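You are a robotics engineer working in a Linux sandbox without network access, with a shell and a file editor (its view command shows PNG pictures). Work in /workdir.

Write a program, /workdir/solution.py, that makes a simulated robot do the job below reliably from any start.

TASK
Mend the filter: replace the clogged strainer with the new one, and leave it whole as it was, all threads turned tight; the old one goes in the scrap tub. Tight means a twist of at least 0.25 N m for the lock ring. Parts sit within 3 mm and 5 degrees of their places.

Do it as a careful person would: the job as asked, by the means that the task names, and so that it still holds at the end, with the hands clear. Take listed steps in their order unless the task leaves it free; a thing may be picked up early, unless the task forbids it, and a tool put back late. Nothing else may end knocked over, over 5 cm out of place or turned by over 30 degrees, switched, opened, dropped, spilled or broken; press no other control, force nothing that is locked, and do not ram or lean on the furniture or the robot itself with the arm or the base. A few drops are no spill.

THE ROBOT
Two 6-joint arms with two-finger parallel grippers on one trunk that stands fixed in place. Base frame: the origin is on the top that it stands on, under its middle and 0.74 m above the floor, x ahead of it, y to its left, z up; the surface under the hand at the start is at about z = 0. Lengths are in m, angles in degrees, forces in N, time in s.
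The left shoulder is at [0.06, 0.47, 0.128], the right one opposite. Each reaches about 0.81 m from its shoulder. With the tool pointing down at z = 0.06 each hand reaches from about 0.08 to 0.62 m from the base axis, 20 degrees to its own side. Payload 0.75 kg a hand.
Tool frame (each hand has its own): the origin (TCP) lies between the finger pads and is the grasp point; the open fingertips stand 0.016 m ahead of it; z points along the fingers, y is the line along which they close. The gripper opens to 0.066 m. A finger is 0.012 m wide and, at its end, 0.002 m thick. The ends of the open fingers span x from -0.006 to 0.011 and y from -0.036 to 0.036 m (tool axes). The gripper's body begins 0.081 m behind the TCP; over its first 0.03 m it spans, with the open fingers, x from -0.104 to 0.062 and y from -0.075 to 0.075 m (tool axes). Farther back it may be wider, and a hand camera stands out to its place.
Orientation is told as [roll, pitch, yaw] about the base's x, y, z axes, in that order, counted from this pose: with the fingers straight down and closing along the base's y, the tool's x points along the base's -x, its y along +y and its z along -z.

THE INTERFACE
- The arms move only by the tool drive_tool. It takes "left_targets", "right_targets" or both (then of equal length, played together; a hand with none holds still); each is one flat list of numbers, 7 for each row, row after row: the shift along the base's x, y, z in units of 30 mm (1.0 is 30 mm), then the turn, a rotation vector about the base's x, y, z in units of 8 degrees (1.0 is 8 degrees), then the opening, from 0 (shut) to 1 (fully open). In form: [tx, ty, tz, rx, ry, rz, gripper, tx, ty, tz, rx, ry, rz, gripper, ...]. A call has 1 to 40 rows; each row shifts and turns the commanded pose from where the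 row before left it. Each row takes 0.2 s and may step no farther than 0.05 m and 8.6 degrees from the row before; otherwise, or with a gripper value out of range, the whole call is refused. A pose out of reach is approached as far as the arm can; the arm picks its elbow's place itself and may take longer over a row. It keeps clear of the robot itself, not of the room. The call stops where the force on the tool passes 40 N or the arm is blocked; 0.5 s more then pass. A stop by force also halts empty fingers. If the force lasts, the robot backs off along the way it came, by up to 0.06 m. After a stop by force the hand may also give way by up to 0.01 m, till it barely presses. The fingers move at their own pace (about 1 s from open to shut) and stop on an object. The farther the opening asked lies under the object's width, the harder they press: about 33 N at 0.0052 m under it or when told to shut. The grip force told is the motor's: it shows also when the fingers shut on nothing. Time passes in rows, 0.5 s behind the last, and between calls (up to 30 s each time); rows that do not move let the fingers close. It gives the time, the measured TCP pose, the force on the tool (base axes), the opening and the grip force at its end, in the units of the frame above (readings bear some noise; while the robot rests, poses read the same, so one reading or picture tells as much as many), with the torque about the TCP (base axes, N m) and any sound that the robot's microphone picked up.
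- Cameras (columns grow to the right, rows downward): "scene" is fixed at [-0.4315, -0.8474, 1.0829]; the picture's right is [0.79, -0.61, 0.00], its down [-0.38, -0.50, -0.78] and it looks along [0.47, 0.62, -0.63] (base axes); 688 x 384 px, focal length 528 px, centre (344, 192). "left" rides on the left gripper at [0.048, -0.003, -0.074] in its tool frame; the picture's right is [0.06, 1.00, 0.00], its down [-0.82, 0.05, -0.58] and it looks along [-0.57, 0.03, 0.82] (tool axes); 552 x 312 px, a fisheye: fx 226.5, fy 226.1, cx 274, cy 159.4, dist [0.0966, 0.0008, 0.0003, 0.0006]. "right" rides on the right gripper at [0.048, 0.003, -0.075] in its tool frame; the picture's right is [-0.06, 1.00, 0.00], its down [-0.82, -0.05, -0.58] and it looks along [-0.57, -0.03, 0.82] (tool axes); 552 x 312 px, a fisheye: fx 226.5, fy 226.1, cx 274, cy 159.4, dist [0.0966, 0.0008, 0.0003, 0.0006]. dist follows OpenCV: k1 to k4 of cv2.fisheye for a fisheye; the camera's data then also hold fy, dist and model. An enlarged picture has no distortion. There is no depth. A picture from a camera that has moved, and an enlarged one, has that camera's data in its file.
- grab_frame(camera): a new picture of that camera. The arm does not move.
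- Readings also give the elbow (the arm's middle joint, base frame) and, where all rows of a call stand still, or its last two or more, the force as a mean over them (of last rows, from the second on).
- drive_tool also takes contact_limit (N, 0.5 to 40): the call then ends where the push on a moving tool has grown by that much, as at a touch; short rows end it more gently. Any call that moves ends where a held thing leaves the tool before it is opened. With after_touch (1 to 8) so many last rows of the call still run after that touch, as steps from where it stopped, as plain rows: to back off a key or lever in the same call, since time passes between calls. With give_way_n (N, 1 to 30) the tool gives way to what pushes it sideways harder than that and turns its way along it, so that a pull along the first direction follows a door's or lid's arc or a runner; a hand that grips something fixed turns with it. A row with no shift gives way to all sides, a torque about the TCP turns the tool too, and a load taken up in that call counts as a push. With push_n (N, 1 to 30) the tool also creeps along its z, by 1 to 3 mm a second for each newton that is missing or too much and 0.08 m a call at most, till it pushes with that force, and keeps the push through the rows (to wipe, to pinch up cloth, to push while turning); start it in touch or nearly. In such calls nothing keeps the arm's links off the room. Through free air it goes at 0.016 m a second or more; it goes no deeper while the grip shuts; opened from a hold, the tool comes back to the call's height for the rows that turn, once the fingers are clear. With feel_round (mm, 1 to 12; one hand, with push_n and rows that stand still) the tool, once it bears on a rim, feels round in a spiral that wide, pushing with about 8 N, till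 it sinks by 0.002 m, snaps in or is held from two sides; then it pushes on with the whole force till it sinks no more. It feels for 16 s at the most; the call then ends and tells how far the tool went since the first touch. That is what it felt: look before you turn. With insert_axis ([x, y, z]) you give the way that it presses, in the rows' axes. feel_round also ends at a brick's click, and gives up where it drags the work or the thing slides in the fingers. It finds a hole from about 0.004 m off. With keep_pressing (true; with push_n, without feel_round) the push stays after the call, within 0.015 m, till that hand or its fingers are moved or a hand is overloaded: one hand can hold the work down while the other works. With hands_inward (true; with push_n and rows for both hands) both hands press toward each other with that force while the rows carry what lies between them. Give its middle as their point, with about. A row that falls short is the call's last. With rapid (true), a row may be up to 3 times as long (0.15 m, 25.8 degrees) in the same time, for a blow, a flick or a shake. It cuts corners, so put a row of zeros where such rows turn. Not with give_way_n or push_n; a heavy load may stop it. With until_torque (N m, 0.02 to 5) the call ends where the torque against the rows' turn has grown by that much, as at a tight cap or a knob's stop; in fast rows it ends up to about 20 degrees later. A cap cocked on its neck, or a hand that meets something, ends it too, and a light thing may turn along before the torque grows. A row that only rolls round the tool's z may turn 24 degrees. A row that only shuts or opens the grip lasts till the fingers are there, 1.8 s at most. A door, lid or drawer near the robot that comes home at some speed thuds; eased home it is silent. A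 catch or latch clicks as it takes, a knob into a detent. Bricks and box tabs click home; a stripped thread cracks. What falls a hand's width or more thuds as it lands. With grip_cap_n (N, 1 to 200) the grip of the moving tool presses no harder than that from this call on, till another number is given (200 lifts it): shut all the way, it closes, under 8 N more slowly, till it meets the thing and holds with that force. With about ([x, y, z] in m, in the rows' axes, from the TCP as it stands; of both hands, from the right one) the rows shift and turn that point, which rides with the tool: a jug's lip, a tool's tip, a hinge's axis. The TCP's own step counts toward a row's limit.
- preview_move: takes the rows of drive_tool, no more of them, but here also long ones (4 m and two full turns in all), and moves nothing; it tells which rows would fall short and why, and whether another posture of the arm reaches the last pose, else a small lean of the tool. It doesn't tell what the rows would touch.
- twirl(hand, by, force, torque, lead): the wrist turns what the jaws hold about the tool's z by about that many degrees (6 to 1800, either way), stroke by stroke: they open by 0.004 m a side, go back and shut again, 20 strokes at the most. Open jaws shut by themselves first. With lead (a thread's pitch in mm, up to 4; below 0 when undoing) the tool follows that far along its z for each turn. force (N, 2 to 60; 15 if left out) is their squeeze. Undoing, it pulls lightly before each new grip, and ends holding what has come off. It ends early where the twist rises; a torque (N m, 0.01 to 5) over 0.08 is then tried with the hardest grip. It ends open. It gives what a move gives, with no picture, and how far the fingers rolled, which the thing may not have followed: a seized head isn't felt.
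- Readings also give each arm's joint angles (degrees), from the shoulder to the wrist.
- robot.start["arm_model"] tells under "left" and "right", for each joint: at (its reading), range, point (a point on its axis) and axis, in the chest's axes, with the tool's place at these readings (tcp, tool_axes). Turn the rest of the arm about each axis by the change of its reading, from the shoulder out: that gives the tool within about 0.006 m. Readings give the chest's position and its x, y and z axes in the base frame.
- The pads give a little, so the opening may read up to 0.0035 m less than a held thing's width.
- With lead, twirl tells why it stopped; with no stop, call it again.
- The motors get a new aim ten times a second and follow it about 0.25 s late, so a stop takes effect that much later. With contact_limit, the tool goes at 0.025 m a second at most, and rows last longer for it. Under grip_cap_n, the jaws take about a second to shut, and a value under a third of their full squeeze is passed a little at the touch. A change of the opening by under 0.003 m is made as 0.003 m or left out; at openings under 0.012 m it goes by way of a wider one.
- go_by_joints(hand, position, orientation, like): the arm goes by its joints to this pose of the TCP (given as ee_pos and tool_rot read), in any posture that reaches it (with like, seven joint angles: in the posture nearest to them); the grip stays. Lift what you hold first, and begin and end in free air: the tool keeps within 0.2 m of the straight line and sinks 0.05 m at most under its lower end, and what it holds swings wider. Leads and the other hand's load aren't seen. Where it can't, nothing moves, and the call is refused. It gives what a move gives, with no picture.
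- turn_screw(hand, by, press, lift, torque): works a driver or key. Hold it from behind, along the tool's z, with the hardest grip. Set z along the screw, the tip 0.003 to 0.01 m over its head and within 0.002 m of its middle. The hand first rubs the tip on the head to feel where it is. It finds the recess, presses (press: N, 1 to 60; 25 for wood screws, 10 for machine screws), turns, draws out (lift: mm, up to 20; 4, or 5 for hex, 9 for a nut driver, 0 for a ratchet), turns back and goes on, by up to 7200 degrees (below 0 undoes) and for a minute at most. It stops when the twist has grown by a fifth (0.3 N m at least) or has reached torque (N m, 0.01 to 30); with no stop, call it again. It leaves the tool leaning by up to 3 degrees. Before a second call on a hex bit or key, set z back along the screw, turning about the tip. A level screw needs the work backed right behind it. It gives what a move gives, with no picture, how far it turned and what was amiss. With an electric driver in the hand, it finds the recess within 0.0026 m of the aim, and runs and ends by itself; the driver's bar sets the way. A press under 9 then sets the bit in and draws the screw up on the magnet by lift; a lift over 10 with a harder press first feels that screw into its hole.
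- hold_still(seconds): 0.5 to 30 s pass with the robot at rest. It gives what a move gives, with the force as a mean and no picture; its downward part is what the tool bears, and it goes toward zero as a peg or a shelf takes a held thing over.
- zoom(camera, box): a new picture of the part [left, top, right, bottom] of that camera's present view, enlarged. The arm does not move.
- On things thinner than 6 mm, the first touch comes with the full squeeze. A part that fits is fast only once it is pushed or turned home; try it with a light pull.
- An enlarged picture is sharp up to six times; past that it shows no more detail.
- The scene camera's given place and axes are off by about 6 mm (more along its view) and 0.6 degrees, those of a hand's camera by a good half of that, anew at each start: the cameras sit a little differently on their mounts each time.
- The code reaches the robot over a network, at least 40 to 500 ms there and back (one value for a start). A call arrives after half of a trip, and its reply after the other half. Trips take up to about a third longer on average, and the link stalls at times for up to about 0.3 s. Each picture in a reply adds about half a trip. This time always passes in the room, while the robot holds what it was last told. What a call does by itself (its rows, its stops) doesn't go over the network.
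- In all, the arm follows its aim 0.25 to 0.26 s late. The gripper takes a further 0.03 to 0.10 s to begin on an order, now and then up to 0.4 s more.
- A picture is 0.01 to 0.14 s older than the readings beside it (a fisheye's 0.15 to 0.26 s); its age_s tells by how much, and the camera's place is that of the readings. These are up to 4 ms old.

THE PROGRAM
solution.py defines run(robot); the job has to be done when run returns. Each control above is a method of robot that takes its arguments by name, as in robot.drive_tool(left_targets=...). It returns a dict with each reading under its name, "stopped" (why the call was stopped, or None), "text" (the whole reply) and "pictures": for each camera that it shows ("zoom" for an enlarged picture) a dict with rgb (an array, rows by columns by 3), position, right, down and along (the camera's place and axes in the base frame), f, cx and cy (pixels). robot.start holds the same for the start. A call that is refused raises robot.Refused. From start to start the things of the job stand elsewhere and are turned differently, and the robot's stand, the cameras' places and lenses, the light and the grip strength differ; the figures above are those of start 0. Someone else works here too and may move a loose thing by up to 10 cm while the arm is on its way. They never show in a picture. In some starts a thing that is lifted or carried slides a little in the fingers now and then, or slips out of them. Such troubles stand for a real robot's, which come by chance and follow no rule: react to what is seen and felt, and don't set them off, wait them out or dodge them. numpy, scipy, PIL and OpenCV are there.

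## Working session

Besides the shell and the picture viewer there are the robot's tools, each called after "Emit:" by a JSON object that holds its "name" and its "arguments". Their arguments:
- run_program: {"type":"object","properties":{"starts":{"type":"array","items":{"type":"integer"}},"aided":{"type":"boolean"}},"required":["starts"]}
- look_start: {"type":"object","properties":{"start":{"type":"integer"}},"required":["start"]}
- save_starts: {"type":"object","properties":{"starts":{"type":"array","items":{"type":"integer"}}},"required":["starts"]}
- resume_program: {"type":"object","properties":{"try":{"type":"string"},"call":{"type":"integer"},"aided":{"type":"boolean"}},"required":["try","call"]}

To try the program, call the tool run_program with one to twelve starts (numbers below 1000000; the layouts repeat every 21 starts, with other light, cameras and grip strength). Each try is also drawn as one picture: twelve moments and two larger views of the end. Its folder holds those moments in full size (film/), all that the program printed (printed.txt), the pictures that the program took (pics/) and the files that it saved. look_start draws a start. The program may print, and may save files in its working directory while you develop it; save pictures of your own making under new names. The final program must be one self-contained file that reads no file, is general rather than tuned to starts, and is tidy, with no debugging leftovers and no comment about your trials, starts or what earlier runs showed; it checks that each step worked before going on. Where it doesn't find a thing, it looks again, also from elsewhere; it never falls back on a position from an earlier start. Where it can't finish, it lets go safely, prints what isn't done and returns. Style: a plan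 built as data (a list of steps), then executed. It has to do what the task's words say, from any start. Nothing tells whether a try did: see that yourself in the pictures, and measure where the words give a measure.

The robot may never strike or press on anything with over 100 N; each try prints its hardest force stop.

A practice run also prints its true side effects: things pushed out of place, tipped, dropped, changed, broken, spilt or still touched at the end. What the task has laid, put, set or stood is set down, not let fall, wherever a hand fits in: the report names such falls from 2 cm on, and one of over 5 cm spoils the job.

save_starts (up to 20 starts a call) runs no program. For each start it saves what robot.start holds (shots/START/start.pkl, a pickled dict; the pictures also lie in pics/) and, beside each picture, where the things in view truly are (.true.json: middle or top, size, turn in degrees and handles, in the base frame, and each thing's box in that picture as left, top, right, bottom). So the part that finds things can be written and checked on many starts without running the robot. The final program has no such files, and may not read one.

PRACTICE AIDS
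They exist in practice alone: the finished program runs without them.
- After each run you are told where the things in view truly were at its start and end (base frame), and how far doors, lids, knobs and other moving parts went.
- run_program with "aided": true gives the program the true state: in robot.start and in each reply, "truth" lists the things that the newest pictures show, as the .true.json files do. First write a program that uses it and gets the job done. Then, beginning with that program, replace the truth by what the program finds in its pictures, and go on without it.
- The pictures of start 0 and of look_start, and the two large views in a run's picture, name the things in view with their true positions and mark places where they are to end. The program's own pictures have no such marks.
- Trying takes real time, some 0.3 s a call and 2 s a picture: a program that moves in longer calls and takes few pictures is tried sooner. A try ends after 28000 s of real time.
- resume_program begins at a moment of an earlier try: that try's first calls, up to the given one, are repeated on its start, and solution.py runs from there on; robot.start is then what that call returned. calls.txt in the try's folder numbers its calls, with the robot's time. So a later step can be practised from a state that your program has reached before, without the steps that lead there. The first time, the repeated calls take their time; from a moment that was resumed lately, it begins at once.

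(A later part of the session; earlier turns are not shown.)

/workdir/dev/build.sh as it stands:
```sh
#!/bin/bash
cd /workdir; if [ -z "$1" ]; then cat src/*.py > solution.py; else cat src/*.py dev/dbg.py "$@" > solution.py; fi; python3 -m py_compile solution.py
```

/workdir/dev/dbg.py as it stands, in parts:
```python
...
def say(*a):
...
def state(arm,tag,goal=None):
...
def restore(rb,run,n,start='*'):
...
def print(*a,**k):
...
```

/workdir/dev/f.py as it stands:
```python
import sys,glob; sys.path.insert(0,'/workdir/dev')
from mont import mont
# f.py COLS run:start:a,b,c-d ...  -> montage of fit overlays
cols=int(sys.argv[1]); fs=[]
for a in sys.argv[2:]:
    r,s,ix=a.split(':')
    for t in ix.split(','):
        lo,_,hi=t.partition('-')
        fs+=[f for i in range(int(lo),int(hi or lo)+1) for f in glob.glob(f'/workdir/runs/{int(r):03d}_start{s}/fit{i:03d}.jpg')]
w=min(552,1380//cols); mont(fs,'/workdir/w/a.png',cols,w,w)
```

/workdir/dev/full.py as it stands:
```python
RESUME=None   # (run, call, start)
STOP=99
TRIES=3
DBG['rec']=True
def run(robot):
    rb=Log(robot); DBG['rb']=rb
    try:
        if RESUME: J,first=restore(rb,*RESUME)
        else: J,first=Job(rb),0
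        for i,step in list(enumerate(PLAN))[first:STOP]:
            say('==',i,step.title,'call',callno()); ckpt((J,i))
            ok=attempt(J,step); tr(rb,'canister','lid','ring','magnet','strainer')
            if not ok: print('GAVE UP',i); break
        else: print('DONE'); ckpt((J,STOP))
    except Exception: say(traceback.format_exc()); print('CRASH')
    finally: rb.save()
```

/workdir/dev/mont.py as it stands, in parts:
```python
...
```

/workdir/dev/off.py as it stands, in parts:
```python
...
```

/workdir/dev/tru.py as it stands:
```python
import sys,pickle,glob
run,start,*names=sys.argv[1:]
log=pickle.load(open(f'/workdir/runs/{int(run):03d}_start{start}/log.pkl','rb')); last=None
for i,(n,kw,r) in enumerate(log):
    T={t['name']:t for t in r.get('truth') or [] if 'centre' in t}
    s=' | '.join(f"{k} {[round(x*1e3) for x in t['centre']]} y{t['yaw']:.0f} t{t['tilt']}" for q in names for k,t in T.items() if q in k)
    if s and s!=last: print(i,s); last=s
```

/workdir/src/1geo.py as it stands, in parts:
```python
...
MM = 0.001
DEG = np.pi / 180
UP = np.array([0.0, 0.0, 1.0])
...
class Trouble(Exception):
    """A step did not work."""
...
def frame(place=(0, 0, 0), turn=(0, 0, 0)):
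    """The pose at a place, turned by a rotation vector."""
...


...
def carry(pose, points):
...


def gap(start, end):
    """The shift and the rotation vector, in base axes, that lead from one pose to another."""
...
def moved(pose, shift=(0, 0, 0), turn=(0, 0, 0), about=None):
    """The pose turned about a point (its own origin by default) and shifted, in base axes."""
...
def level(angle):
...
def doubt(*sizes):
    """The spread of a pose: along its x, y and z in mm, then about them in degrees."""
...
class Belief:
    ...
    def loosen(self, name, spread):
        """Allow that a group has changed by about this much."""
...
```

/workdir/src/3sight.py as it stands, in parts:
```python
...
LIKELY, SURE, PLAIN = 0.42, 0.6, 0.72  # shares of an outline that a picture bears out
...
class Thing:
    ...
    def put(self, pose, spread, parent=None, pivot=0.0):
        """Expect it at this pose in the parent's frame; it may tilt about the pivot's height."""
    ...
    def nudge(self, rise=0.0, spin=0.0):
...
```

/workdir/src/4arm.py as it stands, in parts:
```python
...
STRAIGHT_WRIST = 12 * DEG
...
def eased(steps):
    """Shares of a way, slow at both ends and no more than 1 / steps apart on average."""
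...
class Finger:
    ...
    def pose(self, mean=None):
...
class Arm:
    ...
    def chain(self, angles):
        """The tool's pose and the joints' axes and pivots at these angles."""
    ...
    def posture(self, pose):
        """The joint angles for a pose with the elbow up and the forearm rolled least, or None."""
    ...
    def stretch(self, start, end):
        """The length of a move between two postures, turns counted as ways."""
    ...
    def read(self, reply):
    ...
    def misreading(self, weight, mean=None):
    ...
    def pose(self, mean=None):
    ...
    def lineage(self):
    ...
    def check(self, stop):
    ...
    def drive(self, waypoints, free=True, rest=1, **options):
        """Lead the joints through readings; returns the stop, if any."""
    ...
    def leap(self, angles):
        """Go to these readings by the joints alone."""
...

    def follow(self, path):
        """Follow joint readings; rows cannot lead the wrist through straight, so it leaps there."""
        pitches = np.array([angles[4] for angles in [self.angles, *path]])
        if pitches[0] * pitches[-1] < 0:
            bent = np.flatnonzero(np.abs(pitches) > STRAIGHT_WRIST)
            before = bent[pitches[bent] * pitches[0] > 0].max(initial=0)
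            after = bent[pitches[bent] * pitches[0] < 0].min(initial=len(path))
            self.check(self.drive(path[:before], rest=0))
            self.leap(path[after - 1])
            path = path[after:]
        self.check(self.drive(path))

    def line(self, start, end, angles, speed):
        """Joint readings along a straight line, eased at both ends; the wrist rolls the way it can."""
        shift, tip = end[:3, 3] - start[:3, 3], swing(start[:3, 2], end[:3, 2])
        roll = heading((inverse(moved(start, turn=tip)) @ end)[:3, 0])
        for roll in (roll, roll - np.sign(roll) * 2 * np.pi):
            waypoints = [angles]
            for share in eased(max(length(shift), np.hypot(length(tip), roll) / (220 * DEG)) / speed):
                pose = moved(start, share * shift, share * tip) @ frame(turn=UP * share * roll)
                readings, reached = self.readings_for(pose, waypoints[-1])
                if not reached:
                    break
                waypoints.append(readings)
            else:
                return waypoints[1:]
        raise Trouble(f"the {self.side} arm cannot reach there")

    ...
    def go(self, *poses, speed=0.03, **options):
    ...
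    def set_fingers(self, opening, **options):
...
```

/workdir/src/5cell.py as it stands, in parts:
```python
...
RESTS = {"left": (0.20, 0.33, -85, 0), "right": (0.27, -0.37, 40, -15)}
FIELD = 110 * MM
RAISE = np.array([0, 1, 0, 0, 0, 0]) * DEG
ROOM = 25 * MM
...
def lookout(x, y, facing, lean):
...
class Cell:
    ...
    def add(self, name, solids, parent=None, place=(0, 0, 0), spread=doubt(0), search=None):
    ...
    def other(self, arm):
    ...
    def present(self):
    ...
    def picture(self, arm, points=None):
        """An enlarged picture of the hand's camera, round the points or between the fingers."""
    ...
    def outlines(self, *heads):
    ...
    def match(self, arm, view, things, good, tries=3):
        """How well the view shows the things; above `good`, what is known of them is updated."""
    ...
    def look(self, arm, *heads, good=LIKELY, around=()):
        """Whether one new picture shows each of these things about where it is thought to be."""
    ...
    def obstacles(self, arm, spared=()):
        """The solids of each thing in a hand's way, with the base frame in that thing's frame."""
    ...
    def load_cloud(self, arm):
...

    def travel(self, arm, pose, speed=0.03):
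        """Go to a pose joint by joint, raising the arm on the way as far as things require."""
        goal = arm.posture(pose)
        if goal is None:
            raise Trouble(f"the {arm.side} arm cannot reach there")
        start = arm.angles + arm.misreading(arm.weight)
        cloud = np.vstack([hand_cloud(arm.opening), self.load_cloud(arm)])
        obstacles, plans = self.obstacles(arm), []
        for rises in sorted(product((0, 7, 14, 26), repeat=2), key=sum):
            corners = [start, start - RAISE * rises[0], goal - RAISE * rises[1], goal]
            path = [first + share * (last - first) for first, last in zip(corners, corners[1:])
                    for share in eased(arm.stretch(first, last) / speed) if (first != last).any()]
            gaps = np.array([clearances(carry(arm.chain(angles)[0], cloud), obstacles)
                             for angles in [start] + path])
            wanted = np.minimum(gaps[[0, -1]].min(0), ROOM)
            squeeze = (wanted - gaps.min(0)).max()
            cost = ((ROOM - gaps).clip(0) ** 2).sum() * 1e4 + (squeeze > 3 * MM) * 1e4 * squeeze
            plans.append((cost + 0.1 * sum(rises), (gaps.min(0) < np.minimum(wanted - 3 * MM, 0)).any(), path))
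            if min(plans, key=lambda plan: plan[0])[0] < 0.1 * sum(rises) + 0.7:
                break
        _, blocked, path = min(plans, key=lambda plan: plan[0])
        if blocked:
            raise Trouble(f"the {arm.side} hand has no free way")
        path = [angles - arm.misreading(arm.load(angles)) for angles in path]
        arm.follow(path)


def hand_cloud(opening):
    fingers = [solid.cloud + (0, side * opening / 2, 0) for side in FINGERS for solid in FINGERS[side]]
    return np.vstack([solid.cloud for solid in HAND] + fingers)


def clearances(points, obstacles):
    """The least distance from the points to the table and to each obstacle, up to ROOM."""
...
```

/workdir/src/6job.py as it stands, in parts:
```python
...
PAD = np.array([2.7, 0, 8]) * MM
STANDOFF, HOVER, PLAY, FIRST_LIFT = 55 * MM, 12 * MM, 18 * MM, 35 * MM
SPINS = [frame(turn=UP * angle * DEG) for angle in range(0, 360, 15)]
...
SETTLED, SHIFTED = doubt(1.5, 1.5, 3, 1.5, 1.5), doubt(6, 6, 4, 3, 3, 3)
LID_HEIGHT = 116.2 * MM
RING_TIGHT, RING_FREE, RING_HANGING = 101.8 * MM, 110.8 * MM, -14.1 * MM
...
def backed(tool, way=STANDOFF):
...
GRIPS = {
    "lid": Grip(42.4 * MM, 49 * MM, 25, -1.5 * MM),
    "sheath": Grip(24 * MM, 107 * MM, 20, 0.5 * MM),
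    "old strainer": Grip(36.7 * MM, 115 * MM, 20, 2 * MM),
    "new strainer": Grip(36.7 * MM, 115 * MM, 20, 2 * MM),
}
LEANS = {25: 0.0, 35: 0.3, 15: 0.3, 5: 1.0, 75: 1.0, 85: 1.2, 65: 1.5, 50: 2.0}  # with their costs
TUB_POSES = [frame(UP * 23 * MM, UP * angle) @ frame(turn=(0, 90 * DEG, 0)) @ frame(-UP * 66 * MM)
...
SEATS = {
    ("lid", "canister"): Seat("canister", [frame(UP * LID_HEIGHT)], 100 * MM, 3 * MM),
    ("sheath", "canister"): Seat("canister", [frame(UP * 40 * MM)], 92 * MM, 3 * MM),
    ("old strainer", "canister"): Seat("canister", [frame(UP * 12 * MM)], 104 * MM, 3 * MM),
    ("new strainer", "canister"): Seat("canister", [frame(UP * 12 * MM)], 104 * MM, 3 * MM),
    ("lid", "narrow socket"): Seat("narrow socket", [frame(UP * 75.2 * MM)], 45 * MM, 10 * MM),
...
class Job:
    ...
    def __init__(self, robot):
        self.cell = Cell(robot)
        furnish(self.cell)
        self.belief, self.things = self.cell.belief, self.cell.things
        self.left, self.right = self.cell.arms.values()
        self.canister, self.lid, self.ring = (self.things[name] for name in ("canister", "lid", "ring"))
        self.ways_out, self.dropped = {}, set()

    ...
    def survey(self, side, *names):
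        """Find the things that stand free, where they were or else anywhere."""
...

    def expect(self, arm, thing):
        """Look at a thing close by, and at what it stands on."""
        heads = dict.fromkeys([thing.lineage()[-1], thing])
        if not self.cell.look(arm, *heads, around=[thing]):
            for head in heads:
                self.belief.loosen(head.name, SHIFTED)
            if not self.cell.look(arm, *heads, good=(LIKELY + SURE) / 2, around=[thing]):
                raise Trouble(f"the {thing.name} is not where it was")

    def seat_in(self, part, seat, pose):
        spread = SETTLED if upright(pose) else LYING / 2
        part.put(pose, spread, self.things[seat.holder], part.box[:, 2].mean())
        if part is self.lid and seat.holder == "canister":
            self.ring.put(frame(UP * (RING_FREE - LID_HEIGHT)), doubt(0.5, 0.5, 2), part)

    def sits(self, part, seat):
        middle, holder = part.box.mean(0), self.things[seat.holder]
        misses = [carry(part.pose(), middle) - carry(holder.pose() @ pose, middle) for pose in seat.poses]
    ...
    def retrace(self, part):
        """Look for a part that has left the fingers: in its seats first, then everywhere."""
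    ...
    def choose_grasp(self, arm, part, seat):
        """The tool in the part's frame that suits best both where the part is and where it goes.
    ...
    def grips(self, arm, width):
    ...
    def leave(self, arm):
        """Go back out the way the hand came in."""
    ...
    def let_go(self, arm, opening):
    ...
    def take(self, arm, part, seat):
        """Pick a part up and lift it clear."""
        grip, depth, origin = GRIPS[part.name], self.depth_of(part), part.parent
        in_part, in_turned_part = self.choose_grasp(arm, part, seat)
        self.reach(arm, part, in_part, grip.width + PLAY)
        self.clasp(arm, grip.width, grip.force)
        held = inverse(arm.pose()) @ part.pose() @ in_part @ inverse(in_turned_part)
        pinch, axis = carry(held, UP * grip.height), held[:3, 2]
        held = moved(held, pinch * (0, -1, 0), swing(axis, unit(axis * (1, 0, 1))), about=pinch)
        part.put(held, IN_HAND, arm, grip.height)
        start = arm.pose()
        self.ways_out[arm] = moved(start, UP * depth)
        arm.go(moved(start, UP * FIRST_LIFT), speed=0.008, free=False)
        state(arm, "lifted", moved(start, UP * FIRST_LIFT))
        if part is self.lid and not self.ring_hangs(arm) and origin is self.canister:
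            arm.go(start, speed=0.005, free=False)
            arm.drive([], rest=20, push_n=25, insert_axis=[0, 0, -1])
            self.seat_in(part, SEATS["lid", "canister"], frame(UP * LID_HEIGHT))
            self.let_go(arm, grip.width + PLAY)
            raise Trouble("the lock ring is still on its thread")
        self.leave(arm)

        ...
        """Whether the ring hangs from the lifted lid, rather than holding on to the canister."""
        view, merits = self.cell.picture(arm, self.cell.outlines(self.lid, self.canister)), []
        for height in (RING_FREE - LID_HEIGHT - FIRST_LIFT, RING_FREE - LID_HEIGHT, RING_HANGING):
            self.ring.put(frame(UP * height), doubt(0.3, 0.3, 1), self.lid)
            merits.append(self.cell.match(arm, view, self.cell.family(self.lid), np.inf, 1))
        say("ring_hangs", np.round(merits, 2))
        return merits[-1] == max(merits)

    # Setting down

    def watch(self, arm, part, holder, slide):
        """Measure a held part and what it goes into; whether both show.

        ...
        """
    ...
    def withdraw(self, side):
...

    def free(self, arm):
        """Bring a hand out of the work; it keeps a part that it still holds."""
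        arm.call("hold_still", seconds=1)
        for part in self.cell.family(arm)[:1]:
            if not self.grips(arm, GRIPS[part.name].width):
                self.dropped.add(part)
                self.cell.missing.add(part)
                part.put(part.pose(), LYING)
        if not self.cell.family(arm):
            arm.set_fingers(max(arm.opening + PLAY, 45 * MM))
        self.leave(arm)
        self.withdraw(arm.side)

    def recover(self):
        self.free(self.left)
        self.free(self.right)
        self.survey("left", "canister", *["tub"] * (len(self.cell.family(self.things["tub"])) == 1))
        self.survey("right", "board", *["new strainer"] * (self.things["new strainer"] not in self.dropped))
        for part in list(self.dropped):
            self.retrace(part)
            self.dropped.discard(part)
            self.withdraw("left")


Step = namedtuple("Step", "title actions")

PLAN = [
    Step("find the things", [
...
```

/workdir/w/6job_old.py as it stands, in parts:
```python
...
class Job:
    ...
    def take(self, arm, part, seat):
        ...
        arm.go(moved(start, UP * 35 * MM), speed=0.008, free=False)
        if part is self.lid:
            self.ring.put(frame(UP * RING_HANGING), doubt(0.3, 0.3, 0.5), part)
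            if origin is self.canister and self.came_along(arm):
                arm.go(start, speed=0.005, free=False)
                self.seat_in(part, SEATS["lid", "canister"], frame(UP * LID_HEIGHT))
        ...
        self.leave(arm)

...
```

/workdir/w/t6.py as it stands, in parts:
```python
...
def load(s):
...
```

```bash
cd /workdir && sed -n 155,170p runs/025_start5/calls.txt | cut -c1-200; python3 dev/tru.py 25 5 clogged sheath | tail -n 22 | head -40; grep "^  fit.* c1[56][0-9] " runs/025_start5/out.txt; ls runs/025_start5/film | head -20
```

```text
155 269.9 s drive_tool
156 270.0 s zoom
157 271.7 s drive_tool
158 272.9 s drive_tool
159 274.1 s drive_tool
160 275.5 s drive_tool
161 275.6 s zoom
162 277.5 s drive_tool
163 279.5 s drive_tool
164 281.7 s drive_tool
165 282.1 s preview_move
166 286.3 s drive_tool
167 286.4 s zoom
168 288.6 s drive_tool
169 288.7 s zoom
170 291.0 s drive_tool
154 clogged strainer [280, 93, 72] y-98 t0 | magnet sheath [280, 93, 95] y-98 t0
162 clogged strainer [279, 93, 72] y-98 t0 | magnet sheath [278, 94, 95] y-97 t0
163 clogged strainer [278, 94, 101] y-97 t0 | magnet sheath [277, 94, 125] y-97 t0
164 clogged strainer [278, 94, 173] y-97 t0 | magnet sheath [277, 94, 198] y-97 t1
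166 clogged strainer [333, -68, 23] y-163 t86 | magnet sheath [342, -158, 124] y-119 t0
168 clogged strainer [333, -68, 23] y-163 t86 | magnet sheath [342, -160, 113] y-119 t0
170 clogged strainer [333, -68, 23] y-163 t86 | magnet sheath [342, -161, 101] y-119 t0
172 clogged strainer [333, -68, 23] y-163 t86 | magnet sheath [342, -160, 77] y-119 t0
174 clogged strainer [333, -68, 23] y-163 t86 | magnet sheath [341, -159, 64] y-119 t0
175 clogged strainer [333, -68, 23] y-163 t86 | magnet sheath [341, -159, 64] y-118 t0
176 clogged strainer [333, -68, 23] y-163 t86 | magnet sheath [342, -158, 64] y-119 t0
178 clogged strainer [333, -68, 23] y-163 t86 | magnet sheath [343, -158, 64] y-119 t0
187 magnet sheath [343, -158, 64] y-119 t0
201 clogged strainer [333, -68, 23] y-163 t86
202 clogged strainer [333, -68, 23] y-163 t86 | magnet sheath [343, -158, 64] y-119 t0
225 clogged strainer [333, -68, 23] y-163 t86
231 clogged strainer [333, -68, 23] y-163 t86 | magnet sheath [343, -158, 64] y-119 t0
  fit48 c150 R board 0.90  [ 0.5 -0.1 -0.3] [-0.   0.1] 0.3s
  fit49 c150 R lid 0.92  [0. 0. 0.] [-0.  0.] 0.2s
  fit50 c154 R canister 0.82  [ 0.3 -0.1 -0.1] [0. 0.] 0.3s
  fit51 c154 R sheath 0.92  [-0.   0.   0.1] [-0.  0.] 0.1s
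  fit52 c156 R canister 0.80  [ 0.1 -0.2 -0. ] [-0.  0.] 0.3s
  fit53 c156 R sheath 0.92  [-0. -0.  0.] [ 0. -0.] 0.1s
  fit54 c161 R canister 0.79  [-0.2  0.1  0. ] [-0.  0.] 0.3s
  fit55 c161 R sheath 0.93  [-0.  -0.1 -0. ] [ 0. -0.] 0.1s
  fit56 c167 R sheath 0.92  [-1.1  0.3  0.4] [-0.2 -0.2] 0.2s
  fit57 c167 R board 0.45  [ 0.1  0.2 -0.1] [-0.  0.] 0.8s
  fit58 c169 R sheath 0.84  [ 0. -0.  0.] [ 0. -0.] 0.1s
  fit59 c169 R board 0.68  [ 0.3  0.2 -0.3] [-0.   0.1] 0.9s
00_0s.png
01_25s.png
02_48s.png
03_72s.png
04_103s.png
05_137s.png
06_175s.png
07_221s.png
08_275s.png
09_327s.png
10_408s.png
11_486s.png
```

View /workdir/runs/025_start5/film.png

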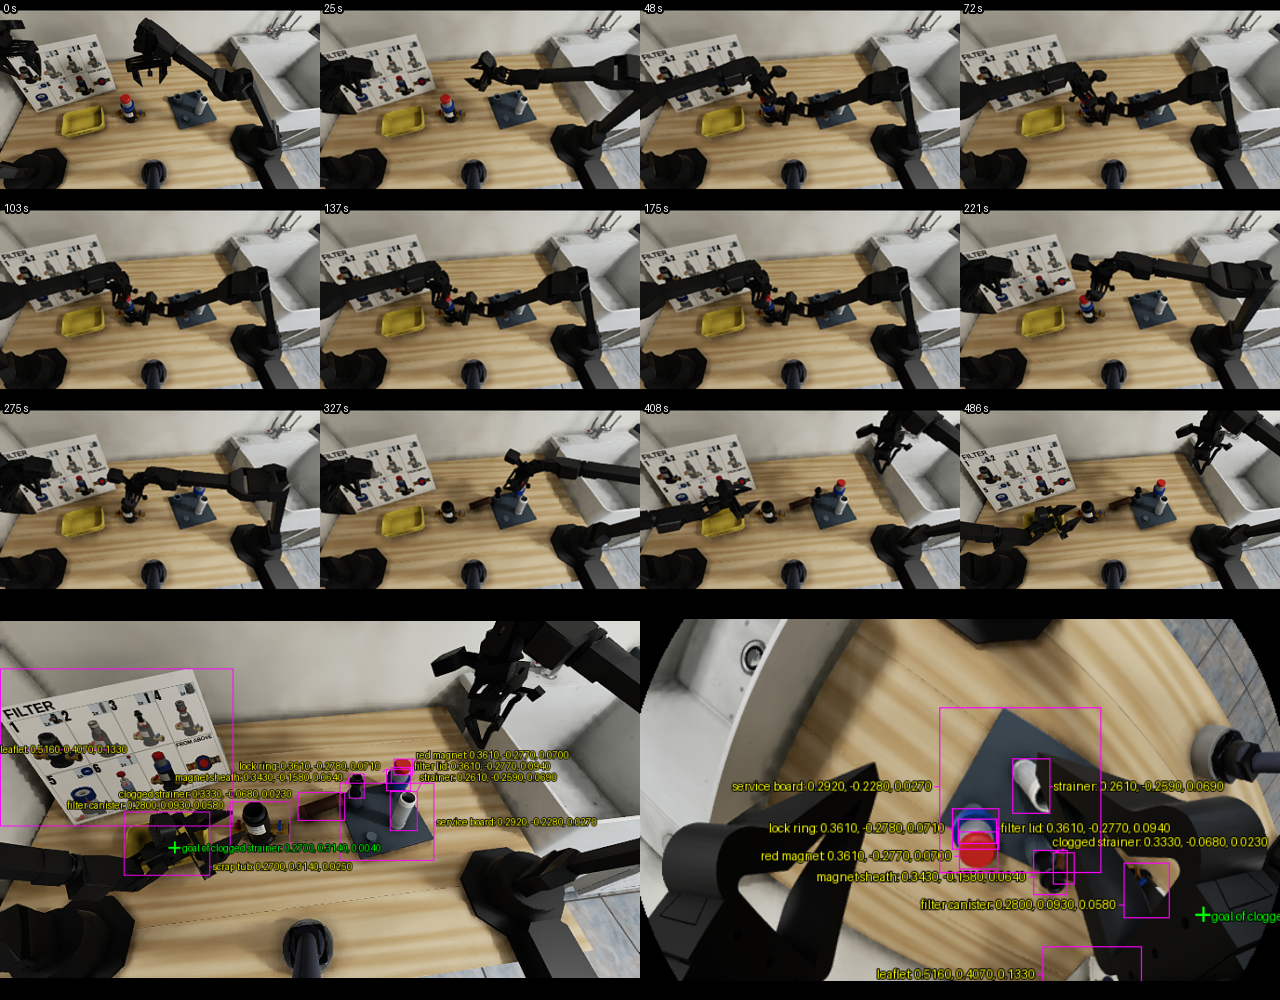

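```bash
cd /workdir && python3 dev/f.py 3 25:5:51,53,55,56,57,58; python3 dev/tru.py 21 5 clogged sheath | tail -n 12; grep -h "reached\|lifted" runs/021_start5/out.txt runs/021_start12/out.txt runs/020_*/out.txt | cut -c1-150
```

```text
421 magnet sheath [228, -289, 257] y-80 t50
422 magnet sheath [237, -402, 259] y-96 t49
423 magnet sheath [286, 64, 209] y-72 t2
424 clogged strainer [278, 324, 23] y-171 t90 | magnet sheath [286, 64, 209] y-73 t2
425 clogged strainer [278, 324, 23] y-171 t90 | magnet sheath [285, 64, 209] y-73 t2
427 clogged strainer [278, 324, 23] y-171 t90 | magnet sheath [285, 65, 209] y-73 t2
429 clogged strainer [278, 324, 23] y-171 t90 | magnet sheath [239, -400, 258] y-96 t49
433 clogged strainer [278, 324, 23] y-171 t90
436 magnet sheath [230, -287, 258] y-81 t49
437 magnet sheath [238, -404, 260] y-96 t49
438 magnet sheath [281, 64, 208] y-72 t1
439 clogged strainer [278, 324, 23] y-171 t90 | magnet sheath [281, 64, 208] y-72 t1
[35] reached right p [278.2  87.1  85.7] miss [ 1.3 -0.7 -0.5] [-0.1  0.6 -0.4] F [ 1.2  2.4 -2.7] T [0.03 0.02 0.02] o 66.0
[48] reached left p [279.4  92.7 125.8] miss [-0.2  0.6  1.7] [ 0.1  0.1 -0.1] F [-1.1  1.2 -2.2] T [ 0.02  0.03 -0.05] o 66.0
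[166] reached right p [273.3  62.7  87.9] miss [-0.1  0.9  1.7] [ 0.1 -0.1  0.1] F [-0.6 -0.3 -3.1] T [ 0.03 -0.02  0.01] o 66.0
[176] reached left p [275.7  66.9 131.1] miss [-0.5  0.3 -0.8] [-0.  -0.1 -0.2] F [ 2.4 -3.9 -1.1] T [-0.04  0.01 -0.02] o 66.0
[206] reached right p [275.   64.2 155.8] miss [-0.5 -0.1  0.3] [-0.1  0.  -0. ] F [-1.8 -4.7  0.1] T [-0.04  0.07  0.  ] o 60.9
[246] reached right p [273.7  63.2 154.3] miss [ 0.3 -0.4 -0.9] [ 0.1 -0.1  0.1] F [ 2.   4.9 -0.1] T [0.02 0.   0.  ] o 42.3
[313] reached left p [272.   69.7 130.5] miss [ 0.2 -0.1 -0.9] [ 0.  0. -0.] F [-2.9  2.3  1.5] T [-0.02 -0.04  0.01] o 54.9
[368] reached right p [ 257.3 -259.1  133.7] miss [0.8 0.3 0.2] [ 0.1  0.1 -0.1] F [ 0.5 -0.5 -1.9] T [0.06 0.05 0.  ] o 54.9
[404] reached right p [ 336.4 -160.6  125.2] miss [0.6 0.4 0.1] [ 0.5  0.3 -0.1] F [-2.7 -1.7 -0.6] T [-0.01 -0.02 -0.05] o 43.8
[34] reached right p [179.7  76.6  85.6] miss [-0.1  0.2 -0.6] [-0.1  0.2  0. ] F [-0.3  2.8 -3.6] T [-0.05 -0.04  0.04] o 66.0
[46] reached left p [187.2  78.6 124.3] miss [ 0.  -0.1  0.2] [ 0. -0.  0.] F [ 0.9 -0.2  1.6] T [0.08 0.05 0.04] o 66.0
[148] reached right p [194.   54.4  87.1] miss [-0.5  1.2  0.9] [0.  0.2 0.2] F [-0.4 -2.6  0.8] T [0.1  0.03 0.05] o 66.0
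[161] reached left p [195.2  58.7 133.8] miss [-0.2 -0.7  0.6] [-0.3 -0.1  0.1] F [0.6 0.3 2.2] T [ 0.02  0.01 -0.03] o 66.0
[188] reached right p [194.8  57.5 155.3] miss [ 0.2 -0.5 -0.5] [ 0.2  0.1 -0.1] F [1.5 6.4 0.2] T [-0.07  0.04 -0.03] o 60.9
[229] reached right p [193.2  57.7 155. ] miss [ 0.9  0.5 -0.5] [-0.  -0.3  0.1] F [-0.1  1.2  1.5] T [-0.1  -0.02 -0.06] o 41.5
[267] reached left p [190.6  64.7 130.7] miss [ 0.7 -0.1 -0.2] [-0.1  0.  -0.1] F [-1.8  1.3  0.6] T [0.08 0.   0.05] o 55.1
[307] reached right p [ -30.3 -239.2   27.9] miss [-0.2  1.7  1. ] [ 0.7  0.2 -0. ] F [-1.9  1.6 -0.4] T [-0.02  0.   -0.06] o 54.4
```

View /workdir/w/a.png

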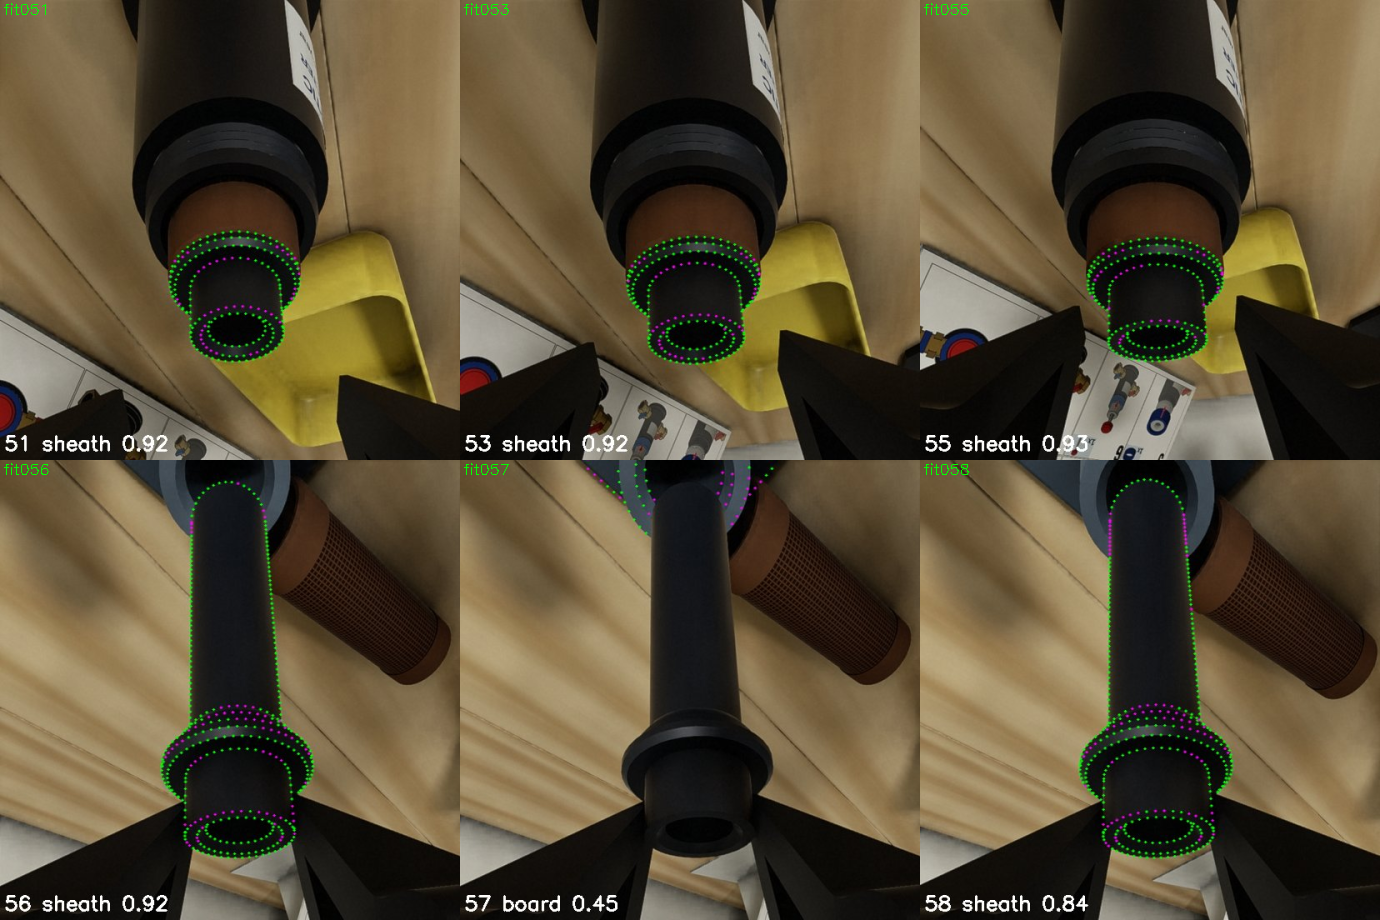

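```bash
cd /workdir && cat > w/t7.py <<'E'
import sys; sys.path.insert(0,'dev')
from off import *
run,st,ck,call=map(int,sys.argv[1:5])
class RB: truth={}
log=pickle.load(open(f'runs/{run:03d}_start{st}/log.pkl','rb'))
J,_=restore(RB(),run,ck,st)
last={}
for n,kw,d in log[:call+1]: last.update(d)
for a in J.cell.arms.values(): a.read(last)
C=J.cell; A=J.right; part=J.things['new strainer']; seat=SEATS['new strainer','board']
g,g0=J.choose_grasp(A,part,seat); goal=A.posture(backed(part.pose()@g)); start=A.angles+A.misreading(A.weight)
print((start/DEG).round(),(goal/DEG).round(),(A.pose()[:3,3]*1e3).round(),(backed(part.pose()@g)[:3,3]*1e3).round())
cloud=hand_cloud(A.opening); names=['table']+[getattr(t,'name','finger') for t in C.present()+J.left.fingers]+['hand']
print(names)
for rises in [(0,0),(14,14),(26,26),(26,0),(14,26)]:
    corners=[start,start-RAISE*rises[0],goal-RAISE*rises[1],goal]
    path=[f+s*(l-f) for f,l in zip(corners,corners[1:]) for s in np.linspace(0,1,15)]
    gaps=np.array([clearances(carry(A.chain(q)[0],cloud),C.obstacles(A)) for q in path]); print(rises,(gaps.min(0)*1e3).round(), gaps.argmin(0))
E
python3 w/t7.py 25 12 20 115
```

```text
[ 80.  23. 130.   6. -58.  -3.] [125.  -6. 129. -13.  68. -47.] [164.  26.  93.] [ -47. -242.   80.]
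['table', 'trunk', 'canister', 'valves', 'board', 'wide socket', 'narrow socket', 'stub', 'tub', 'new strainer', 'old strainer', 'sheath', 'lid', 'ring', 'magnet', 'finger', 'finger', 'hand']
(0, 0) [  6. -40.  16.   7.  25.  25.  25.  25.  25.  19.  25.  25.  25.  23.  25.  25.  25.  25.] [23 19 16 17  0  0  0  0  0 28  0  0  0  0  0  0  0  0]
(14, 14) [ 25. -20.  22.  25.  25.  25.  25.  25.  25.  25.  25.  25.  25.  20.  25.  25.  25.  25.] [ 0 19  1  0  0  0  0  0  0  0  0  0  3  3  0  0  0  0]
(26, 26) [ 25. -16.  22.  25.  25.  25.  25.  25.  25.  25.  25.  25.  25.  20.  25.  25.  25.  25.] [ 0 19  1  0  0  0  0  0  0  0  0  0  2  2  0  0  0  0]
(26, 0) [ 25. -19.  22.  25.  25.  25.  25.  25.  25.  25.  25.  25.  25.  20.  25.  25.  25.  25.] [ 0 19  1  0  0  0  0  0  0 28  0  0  2  2  0  0  0  0]
(14, 26) [ 25. -18.  22.  25.  25.  25.  25.  25.  25.  25.  25.  25.  25.  20.  25.  25.  25.  25.] [ 0 19  1  0  0  0  0  0  0  0  0  0  3  3  0  0  0  0]
```

```bash
cd /workdir && cat > dev/ed.py <<'E'
class Ed:
    def __init__(s,p): s.p='/workdir/src/'+p; s.s=open(s.p).read()
    def rep(s,a,b):
        assert s.s.count(a)==1,(s.s.count(a),a); s.s=s.s.replace(a,b); return s
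    def between(s,a,b,new):
        i=s.s.index(a); j=s.s.index(b,i); s.s=s.s[:i]+new+s.s[j:]; return s
    def save(s): open(s.p,'w').write(s.s)
E
cd dev && python3 - <<'E'
from ed import Ed
Ed('4arm.py').between('    def follow(self','    def line(self','''    def follow(self, path):
        """Follow joint readings; rows cannot lead the wrist through straight, so it leaps there."""
        pitches = np.array([angles[4] for angles in path]) * np.sign(self.angles[4])
        if (pitches < 0).any():
            crossing = np.argmax(pitches < 0)
            before = np.flatnonzero(pitches[:crossing] > STRAIGHT_WRIST).max(initial=-1)
            after = np.flatnonzero(pitches < -STRAIGHT_WRIST).min(initial=len(path) - 1)
            self.check(self.drive(path[:before + 1], rest=0))
            self.leap(path[after])
            self.follow(path[after + 1:])
        else:
            self.check(self.drive(path))

''').save()
Ed('5cell.py').between('    def travel(self','def hand_cloud','''    def travel(self, arm, pose, speed=0.03):
        """Go to a pose joint by joint, with the arm raised or by way of its rest if things require."""
        start, goal = arm.angles + arm.misreading(arm.weight), arm.posture(pose)
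        if goal is None:
            raise Trouble(f"the {arm.side} arm cannot reach there")
        cloud = np.vstack([hand_cloud(arm.opening), self.load_cloud(arm)])
        obstacles, rest = self.obstacles(arm), arm.posture(lookout(*RESTS[arm.side]))
        detours = [(0.1 * (up + down) + 4 * len(via), [start - RAISE * up, *via, goal - RAISE * down])
                   for up, down, via in product(RISES, RISES, ([], [rest]))]
        best = np.inf, None
        for effort, detour in sorted(detours, key=lambda option: option[0]):
            if effort + 0.7 > best[0]:
                break
            path = [first + share * (last - first) for first, last in zip([start, *detour], [*detour, goal])
                    for share in eased(arm.stretch(first, last) / speed) if (first != last).any()]
            gaps = np.array([clearances(carry(arm.chain(angles)[0], cloud), obstacles)
                             for angles in [start] + path])
            wanted, least = gaps[[0, -1]].min(0) - 3 * MM, gaps.min(0)
            cost = effort + 1e4 * (((ROOM - gaps) ** 2).sum() + (wanted - least).max().clip(0))
            if cost < best[0] and (least >= wanted.clip(None, 0)).all():
                best = cost, path
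        if best[1] is None:
            raise Trouble(f"the {arm.side} hand has no free way")
        arm.follow([angles - arm.misreading(arm.load(angles)) for angles in best[1]])


''').rep('RAISE = np.array([0, 1, 0, 0, 0, 0]) * DEG','RAISE, RISES = np.array([0, 1, 0, 0, 0, 0]) * DEG, (0, 7, 14, 26)').save()
e=Ed('6job.py')
e.between('        start = arm.pose()\n        self.ways_out','    # Setting down','''        self.ways_out[arm] = moved(arm.pose(), UP * depth)
        if origin is self.canister and part.name in BENEATH:
            self.draw_out(arm, part, self.things[BENEATH[part.name]])
        self.leave(arm)

    def draw_out(self, arm, part, beneath):
        """Lift a part out of the canister alone; if it will not come so, put it back."""
        start = arm.pose()
        raised = moved(start, UP * FIRST_LIFT)
        shaken = [moved(raised, 3 * MM * level(angle * DEG)) for angle in (0, 120, 240)]
        for _ in range(3):
            arm.go(raised, *shaken, raised, speed=0.008)
            state(arm, "lifted", raised)
            if part is self.lid and not self.ring_hangs(arm, gap(start, arm.pose())[2]):
                break
            if not self.clings(beneath, arm, start):
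                arm.go(self.ways_out[arm], speed=0.012)
                if not self.clings(beneath, arm, start):
                    return
        arm.go(start, speed=0.008)
        arm.drive([], rest=20, push_n=GRIPS[part.name].force, insert_axis=[0, 0, -1])
        seat = SEATS[part.name, "canister"]
        self.seat_in(part, seat, seat.poses[0])
        self.let_go(arm, GRIPS[part.name].width + PLAY)
        raise Trouble(f"the {part.name} does not come out alone")

    def seems_raised(self, viewer, thing, *rises):
        """Whether a picture shows a thing off its expected height by one of these rises."""
        family = self.cell.family(thing.parent)
        view, merits = self.cell.picture(viewer, self.cell.outlines(thing.parent, self.canister)), []
        for rise in (0.0, *rises):
            thing.nudge(rise)
            merits.append(self.cell.match(viewer, view, family, np.inf, 1))
            thing.nudge(-rise)
        say("raised?", thing.name, np.round(merits, 2))
        return max(merits) > merits[0] + 0.03

    def ring_hangs(self, arm, lift):
        """Whether the ring hangs from the lifted lid, rather than holding on to the canister."""
        self.ring.put(frame(UP * RING_HANGING), doubt(0.3, 0.3, 1), self.lid)
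        on_thread = RING_FREE - LID_HEIGHT - RING_HANGING
        return not self.seems_raised(arm, self.ring, on_thread, on_thread - lift)

    def clings(self, thing, arm, start):
        """Whether a thing in the canister has risen along with the hand."""
        return thing.parent is self.canister and self.seems_raised(
            self.cell.other(arm), thing, gap(start, arm.pose())[2])

''')
e.rep('55 * MM, 12 * MM, 18 * MM, 35 * MM','55 * MM, 12 * MM, 18 * MM, 22 * MM')
e.rep('LEANS = {','BENEATH = {"lid": "sheath", "sheath": "old strainer"}\nLEANS = {')
e.rep('''        if part is self.lid and seat.holder == "canister":
            self.ring.put(frame(UP * (RING_FREE - LID_HEIGHT)), doubt(0.5, 0.5, 2), part)
''','''        if part is self.lid:
            height = RING_FREE - LID_HEIGHT if seat.holder == "canister" else RING_HANGING
            self.ring.put(frame(UP * height), doubt(0.5, 0.5, 2), part)
''')
e.rep('''        self.ways_out[arm] = moved(arm.pose(), UP * depth)
''','''        self.ways_out[arm] = moved(arm.pose(), UP * depth)
''')
e.between('    def expect(self','    def seat_in','''    def expect(self, arm, thing):
        """Look at a thing close by, and at what it stands on; a part that is gone from there is lost."""
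        ground = thing.lineage()[-1]
        heads = dict.fromkeys([ground, thing])
        if self.cell.look(arm, *heads, around=[thing]):
            return
        for head in heads:
            self.belief.loosen(head.name, SHIFTED)
        if self.cell.look(arm, *heads, good=(LIKELY + SURE) / 2, around=[thing]):
            return
        if thing is not ground:
            self.cell.missing.add(thing)
            if not self.cell.look(arm, ground, good=(LIKELY + SURE) / 2):
                self.cell.missing.discard(thing)
        raise Trouble(f"the {thing.name} is not where it was")

''')
e.rep('''        self.ways_out, self.dropped = {}, set()''','''        self.ways_out = {}''')
e.between('    def free(self','Step = namedtuple','''    def free(self, arm):
        """Bring a hand out of the work; it keeps a part that it still holds."""
        arm.call("hold_still", seconds=1)
        for part in self.cell.family(arm)[:1]:
            if not self.grips(arm, GRIPS[part.name].width):
                self.cell.missing.add(part)
        if not self.cell.family(arm):
            arm.set_fingers(max(arm.opening + PLAY, 45 * MM))
        self.leave(arm)
        self.withdraw(arm.side)

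    def recover(self):
        """Clear the hands and see anew where everything is."""
        self.free(self.left)
        self.free(self.right)
        self.survey("left", "canister", *["tub"] * (len(self.cell.family(self.things["tub"])) == 1))
        self.survey("right", "board")
        for name in GRIPS:
            part = self.things[name]
            if part in self.cell.missing and part.parent:
                self.retrace(part)
                self.withdraw("left")
            elif not part.parent:
                self.survey("left" if name == "old strainer" else "right", name)


''')
e.save()
E
cd /workdir; dev/build.sh dev/full.py
```

```text
(no output)
```

Emit:
{"name": "run_program", "arguments": {"starts": [5,12], "aided": true}}

```text
start 5: the program ran to its end; ended at 760 s after 453 calls; force stops 0; side effects: none; picture: runs/026_start5/film.png
truly, at the start (base frame, m): filter canister middle [0.281, 0.09, 0.058], turned -99.0 degrees; strainer middle [0.261, -0.259, 0.069], turned -50.0 degrees; filter lid middle [0.281, 0.09, 0.136], turned -99.0 degrees; lock ring middle [0.281, 0.09, 0.112], turned -99.0 degrees; red magnet middle [0.281, 0.09, 0.111], turned -99.0 degrees; scrap tub top [0.27, 0.314, 0.004], turned -81.0 degrees; leaflet middle [0.516, 0.407, 0.133], turned -75.0 degrees; scrap tub middle [0.27, 0.314, 0.025], turned -81.0 degrees; service board middle [0.292, -0.228, 0.027], turned -81.0 degrees
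truly, at the end (base frame, m): filter canister middle [0.274, 0.092, 0.058], turned -97.0 degrees; strainer middle [0.274, 0.092, 0.072], turned -24.0 degrees; filter lid middle [0.275, 0.093, 0.135], turned -94.0 degrees; lock ring middle [0.274, 0.092, 0.112], turned -75.0 degrees; red magnet middle [0.275, 0.093, 0.111], turned -94.0 degrees; clogged strainer middle [0.271, 0.321, 0.023], turned -171.0 degrees; scrap tub top [0.27, 0.314, 0.004], turned -81.0 degrees; scrap tub middle [0.27, 0.314, 0.025], turned -81.0 degrees; service board middle [0.292, -0.228, 0.027], turned -81.0 degrees; leaflet middle [0.516, 0.407, 0.133], turned -75.0 degrees
DONE

start 12: the program ran to its end; ended at 936 s after 530 calls; force stops 0; side effects: none; picture: runs/026_start12/film.png
truly, at the start (base frame, m): filter canister middle [0.186, 0.079, 0.058], turned -86.0 degrees; strainer middle [0.032, -0.245, 0.019], turned -93.0 degrees; filter lid middle [0.186, 0.079, 0.136], turned -86.0 degrees; lock ring middle [0.186, 0.079, 0.112], turned -86.0 degrees; red magnet middle [0.186, 0.079, 0.111], turned -86.0 degrees; scrap tub top [0.163, 0.283, 0.004], turned -85.0 degrees; leaflet middle [0.425, 0.358, 0.133], turned -96.0 degrees; scrap tub middle [0.163, 0.283, 0.025], turned -85.0 degrees; service board middle [0.217, -0.235, 0.027], turned -92.0 degrees; plug middle [0.592, -0.66, 0.134], turned -90.0 degrees
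truly, at the end (base frame, m): filter canister middle [0.207, 0.071, 0.058], turned -82.0 degrees; strainer middle [0.208, 0.071, 0.072], turned -89.0 degrees; filter lid middle [0.208, 0.071, 0.135], turned -67.0 degrees; lock ring middle [0.207, 0.071, 0.112], turned -49.0 degrees; red magnet middle [0.208, 0.071, 0.111], turned -73.0 degrees; clogged strainer middle [0.162, 0.291, 0.023], turned -175.0 degrees; scrap tub top [0.163, 0.283, 0.004], turned -85.0 degrees; scrap tub middle [0.163, 0.283, 0.025], turned -85.0 degrees; leaflet middle [0.425, 0.358, 0.133], turned -96.0 degrees; service board middle [0.215, -0.235, 0.027], turned -93.0 degrees
Trying to take out the sheath: the right arm was stopped: stopped in row 3 (right hand): the held thing left the tool; the commanded pose is now the measured one
Trying to put the lid back with the magnet: the right arm was stopped: stopped in row 5 (right hand): the held thing left the tool; the commanded pose is now the measured one
DONE
```

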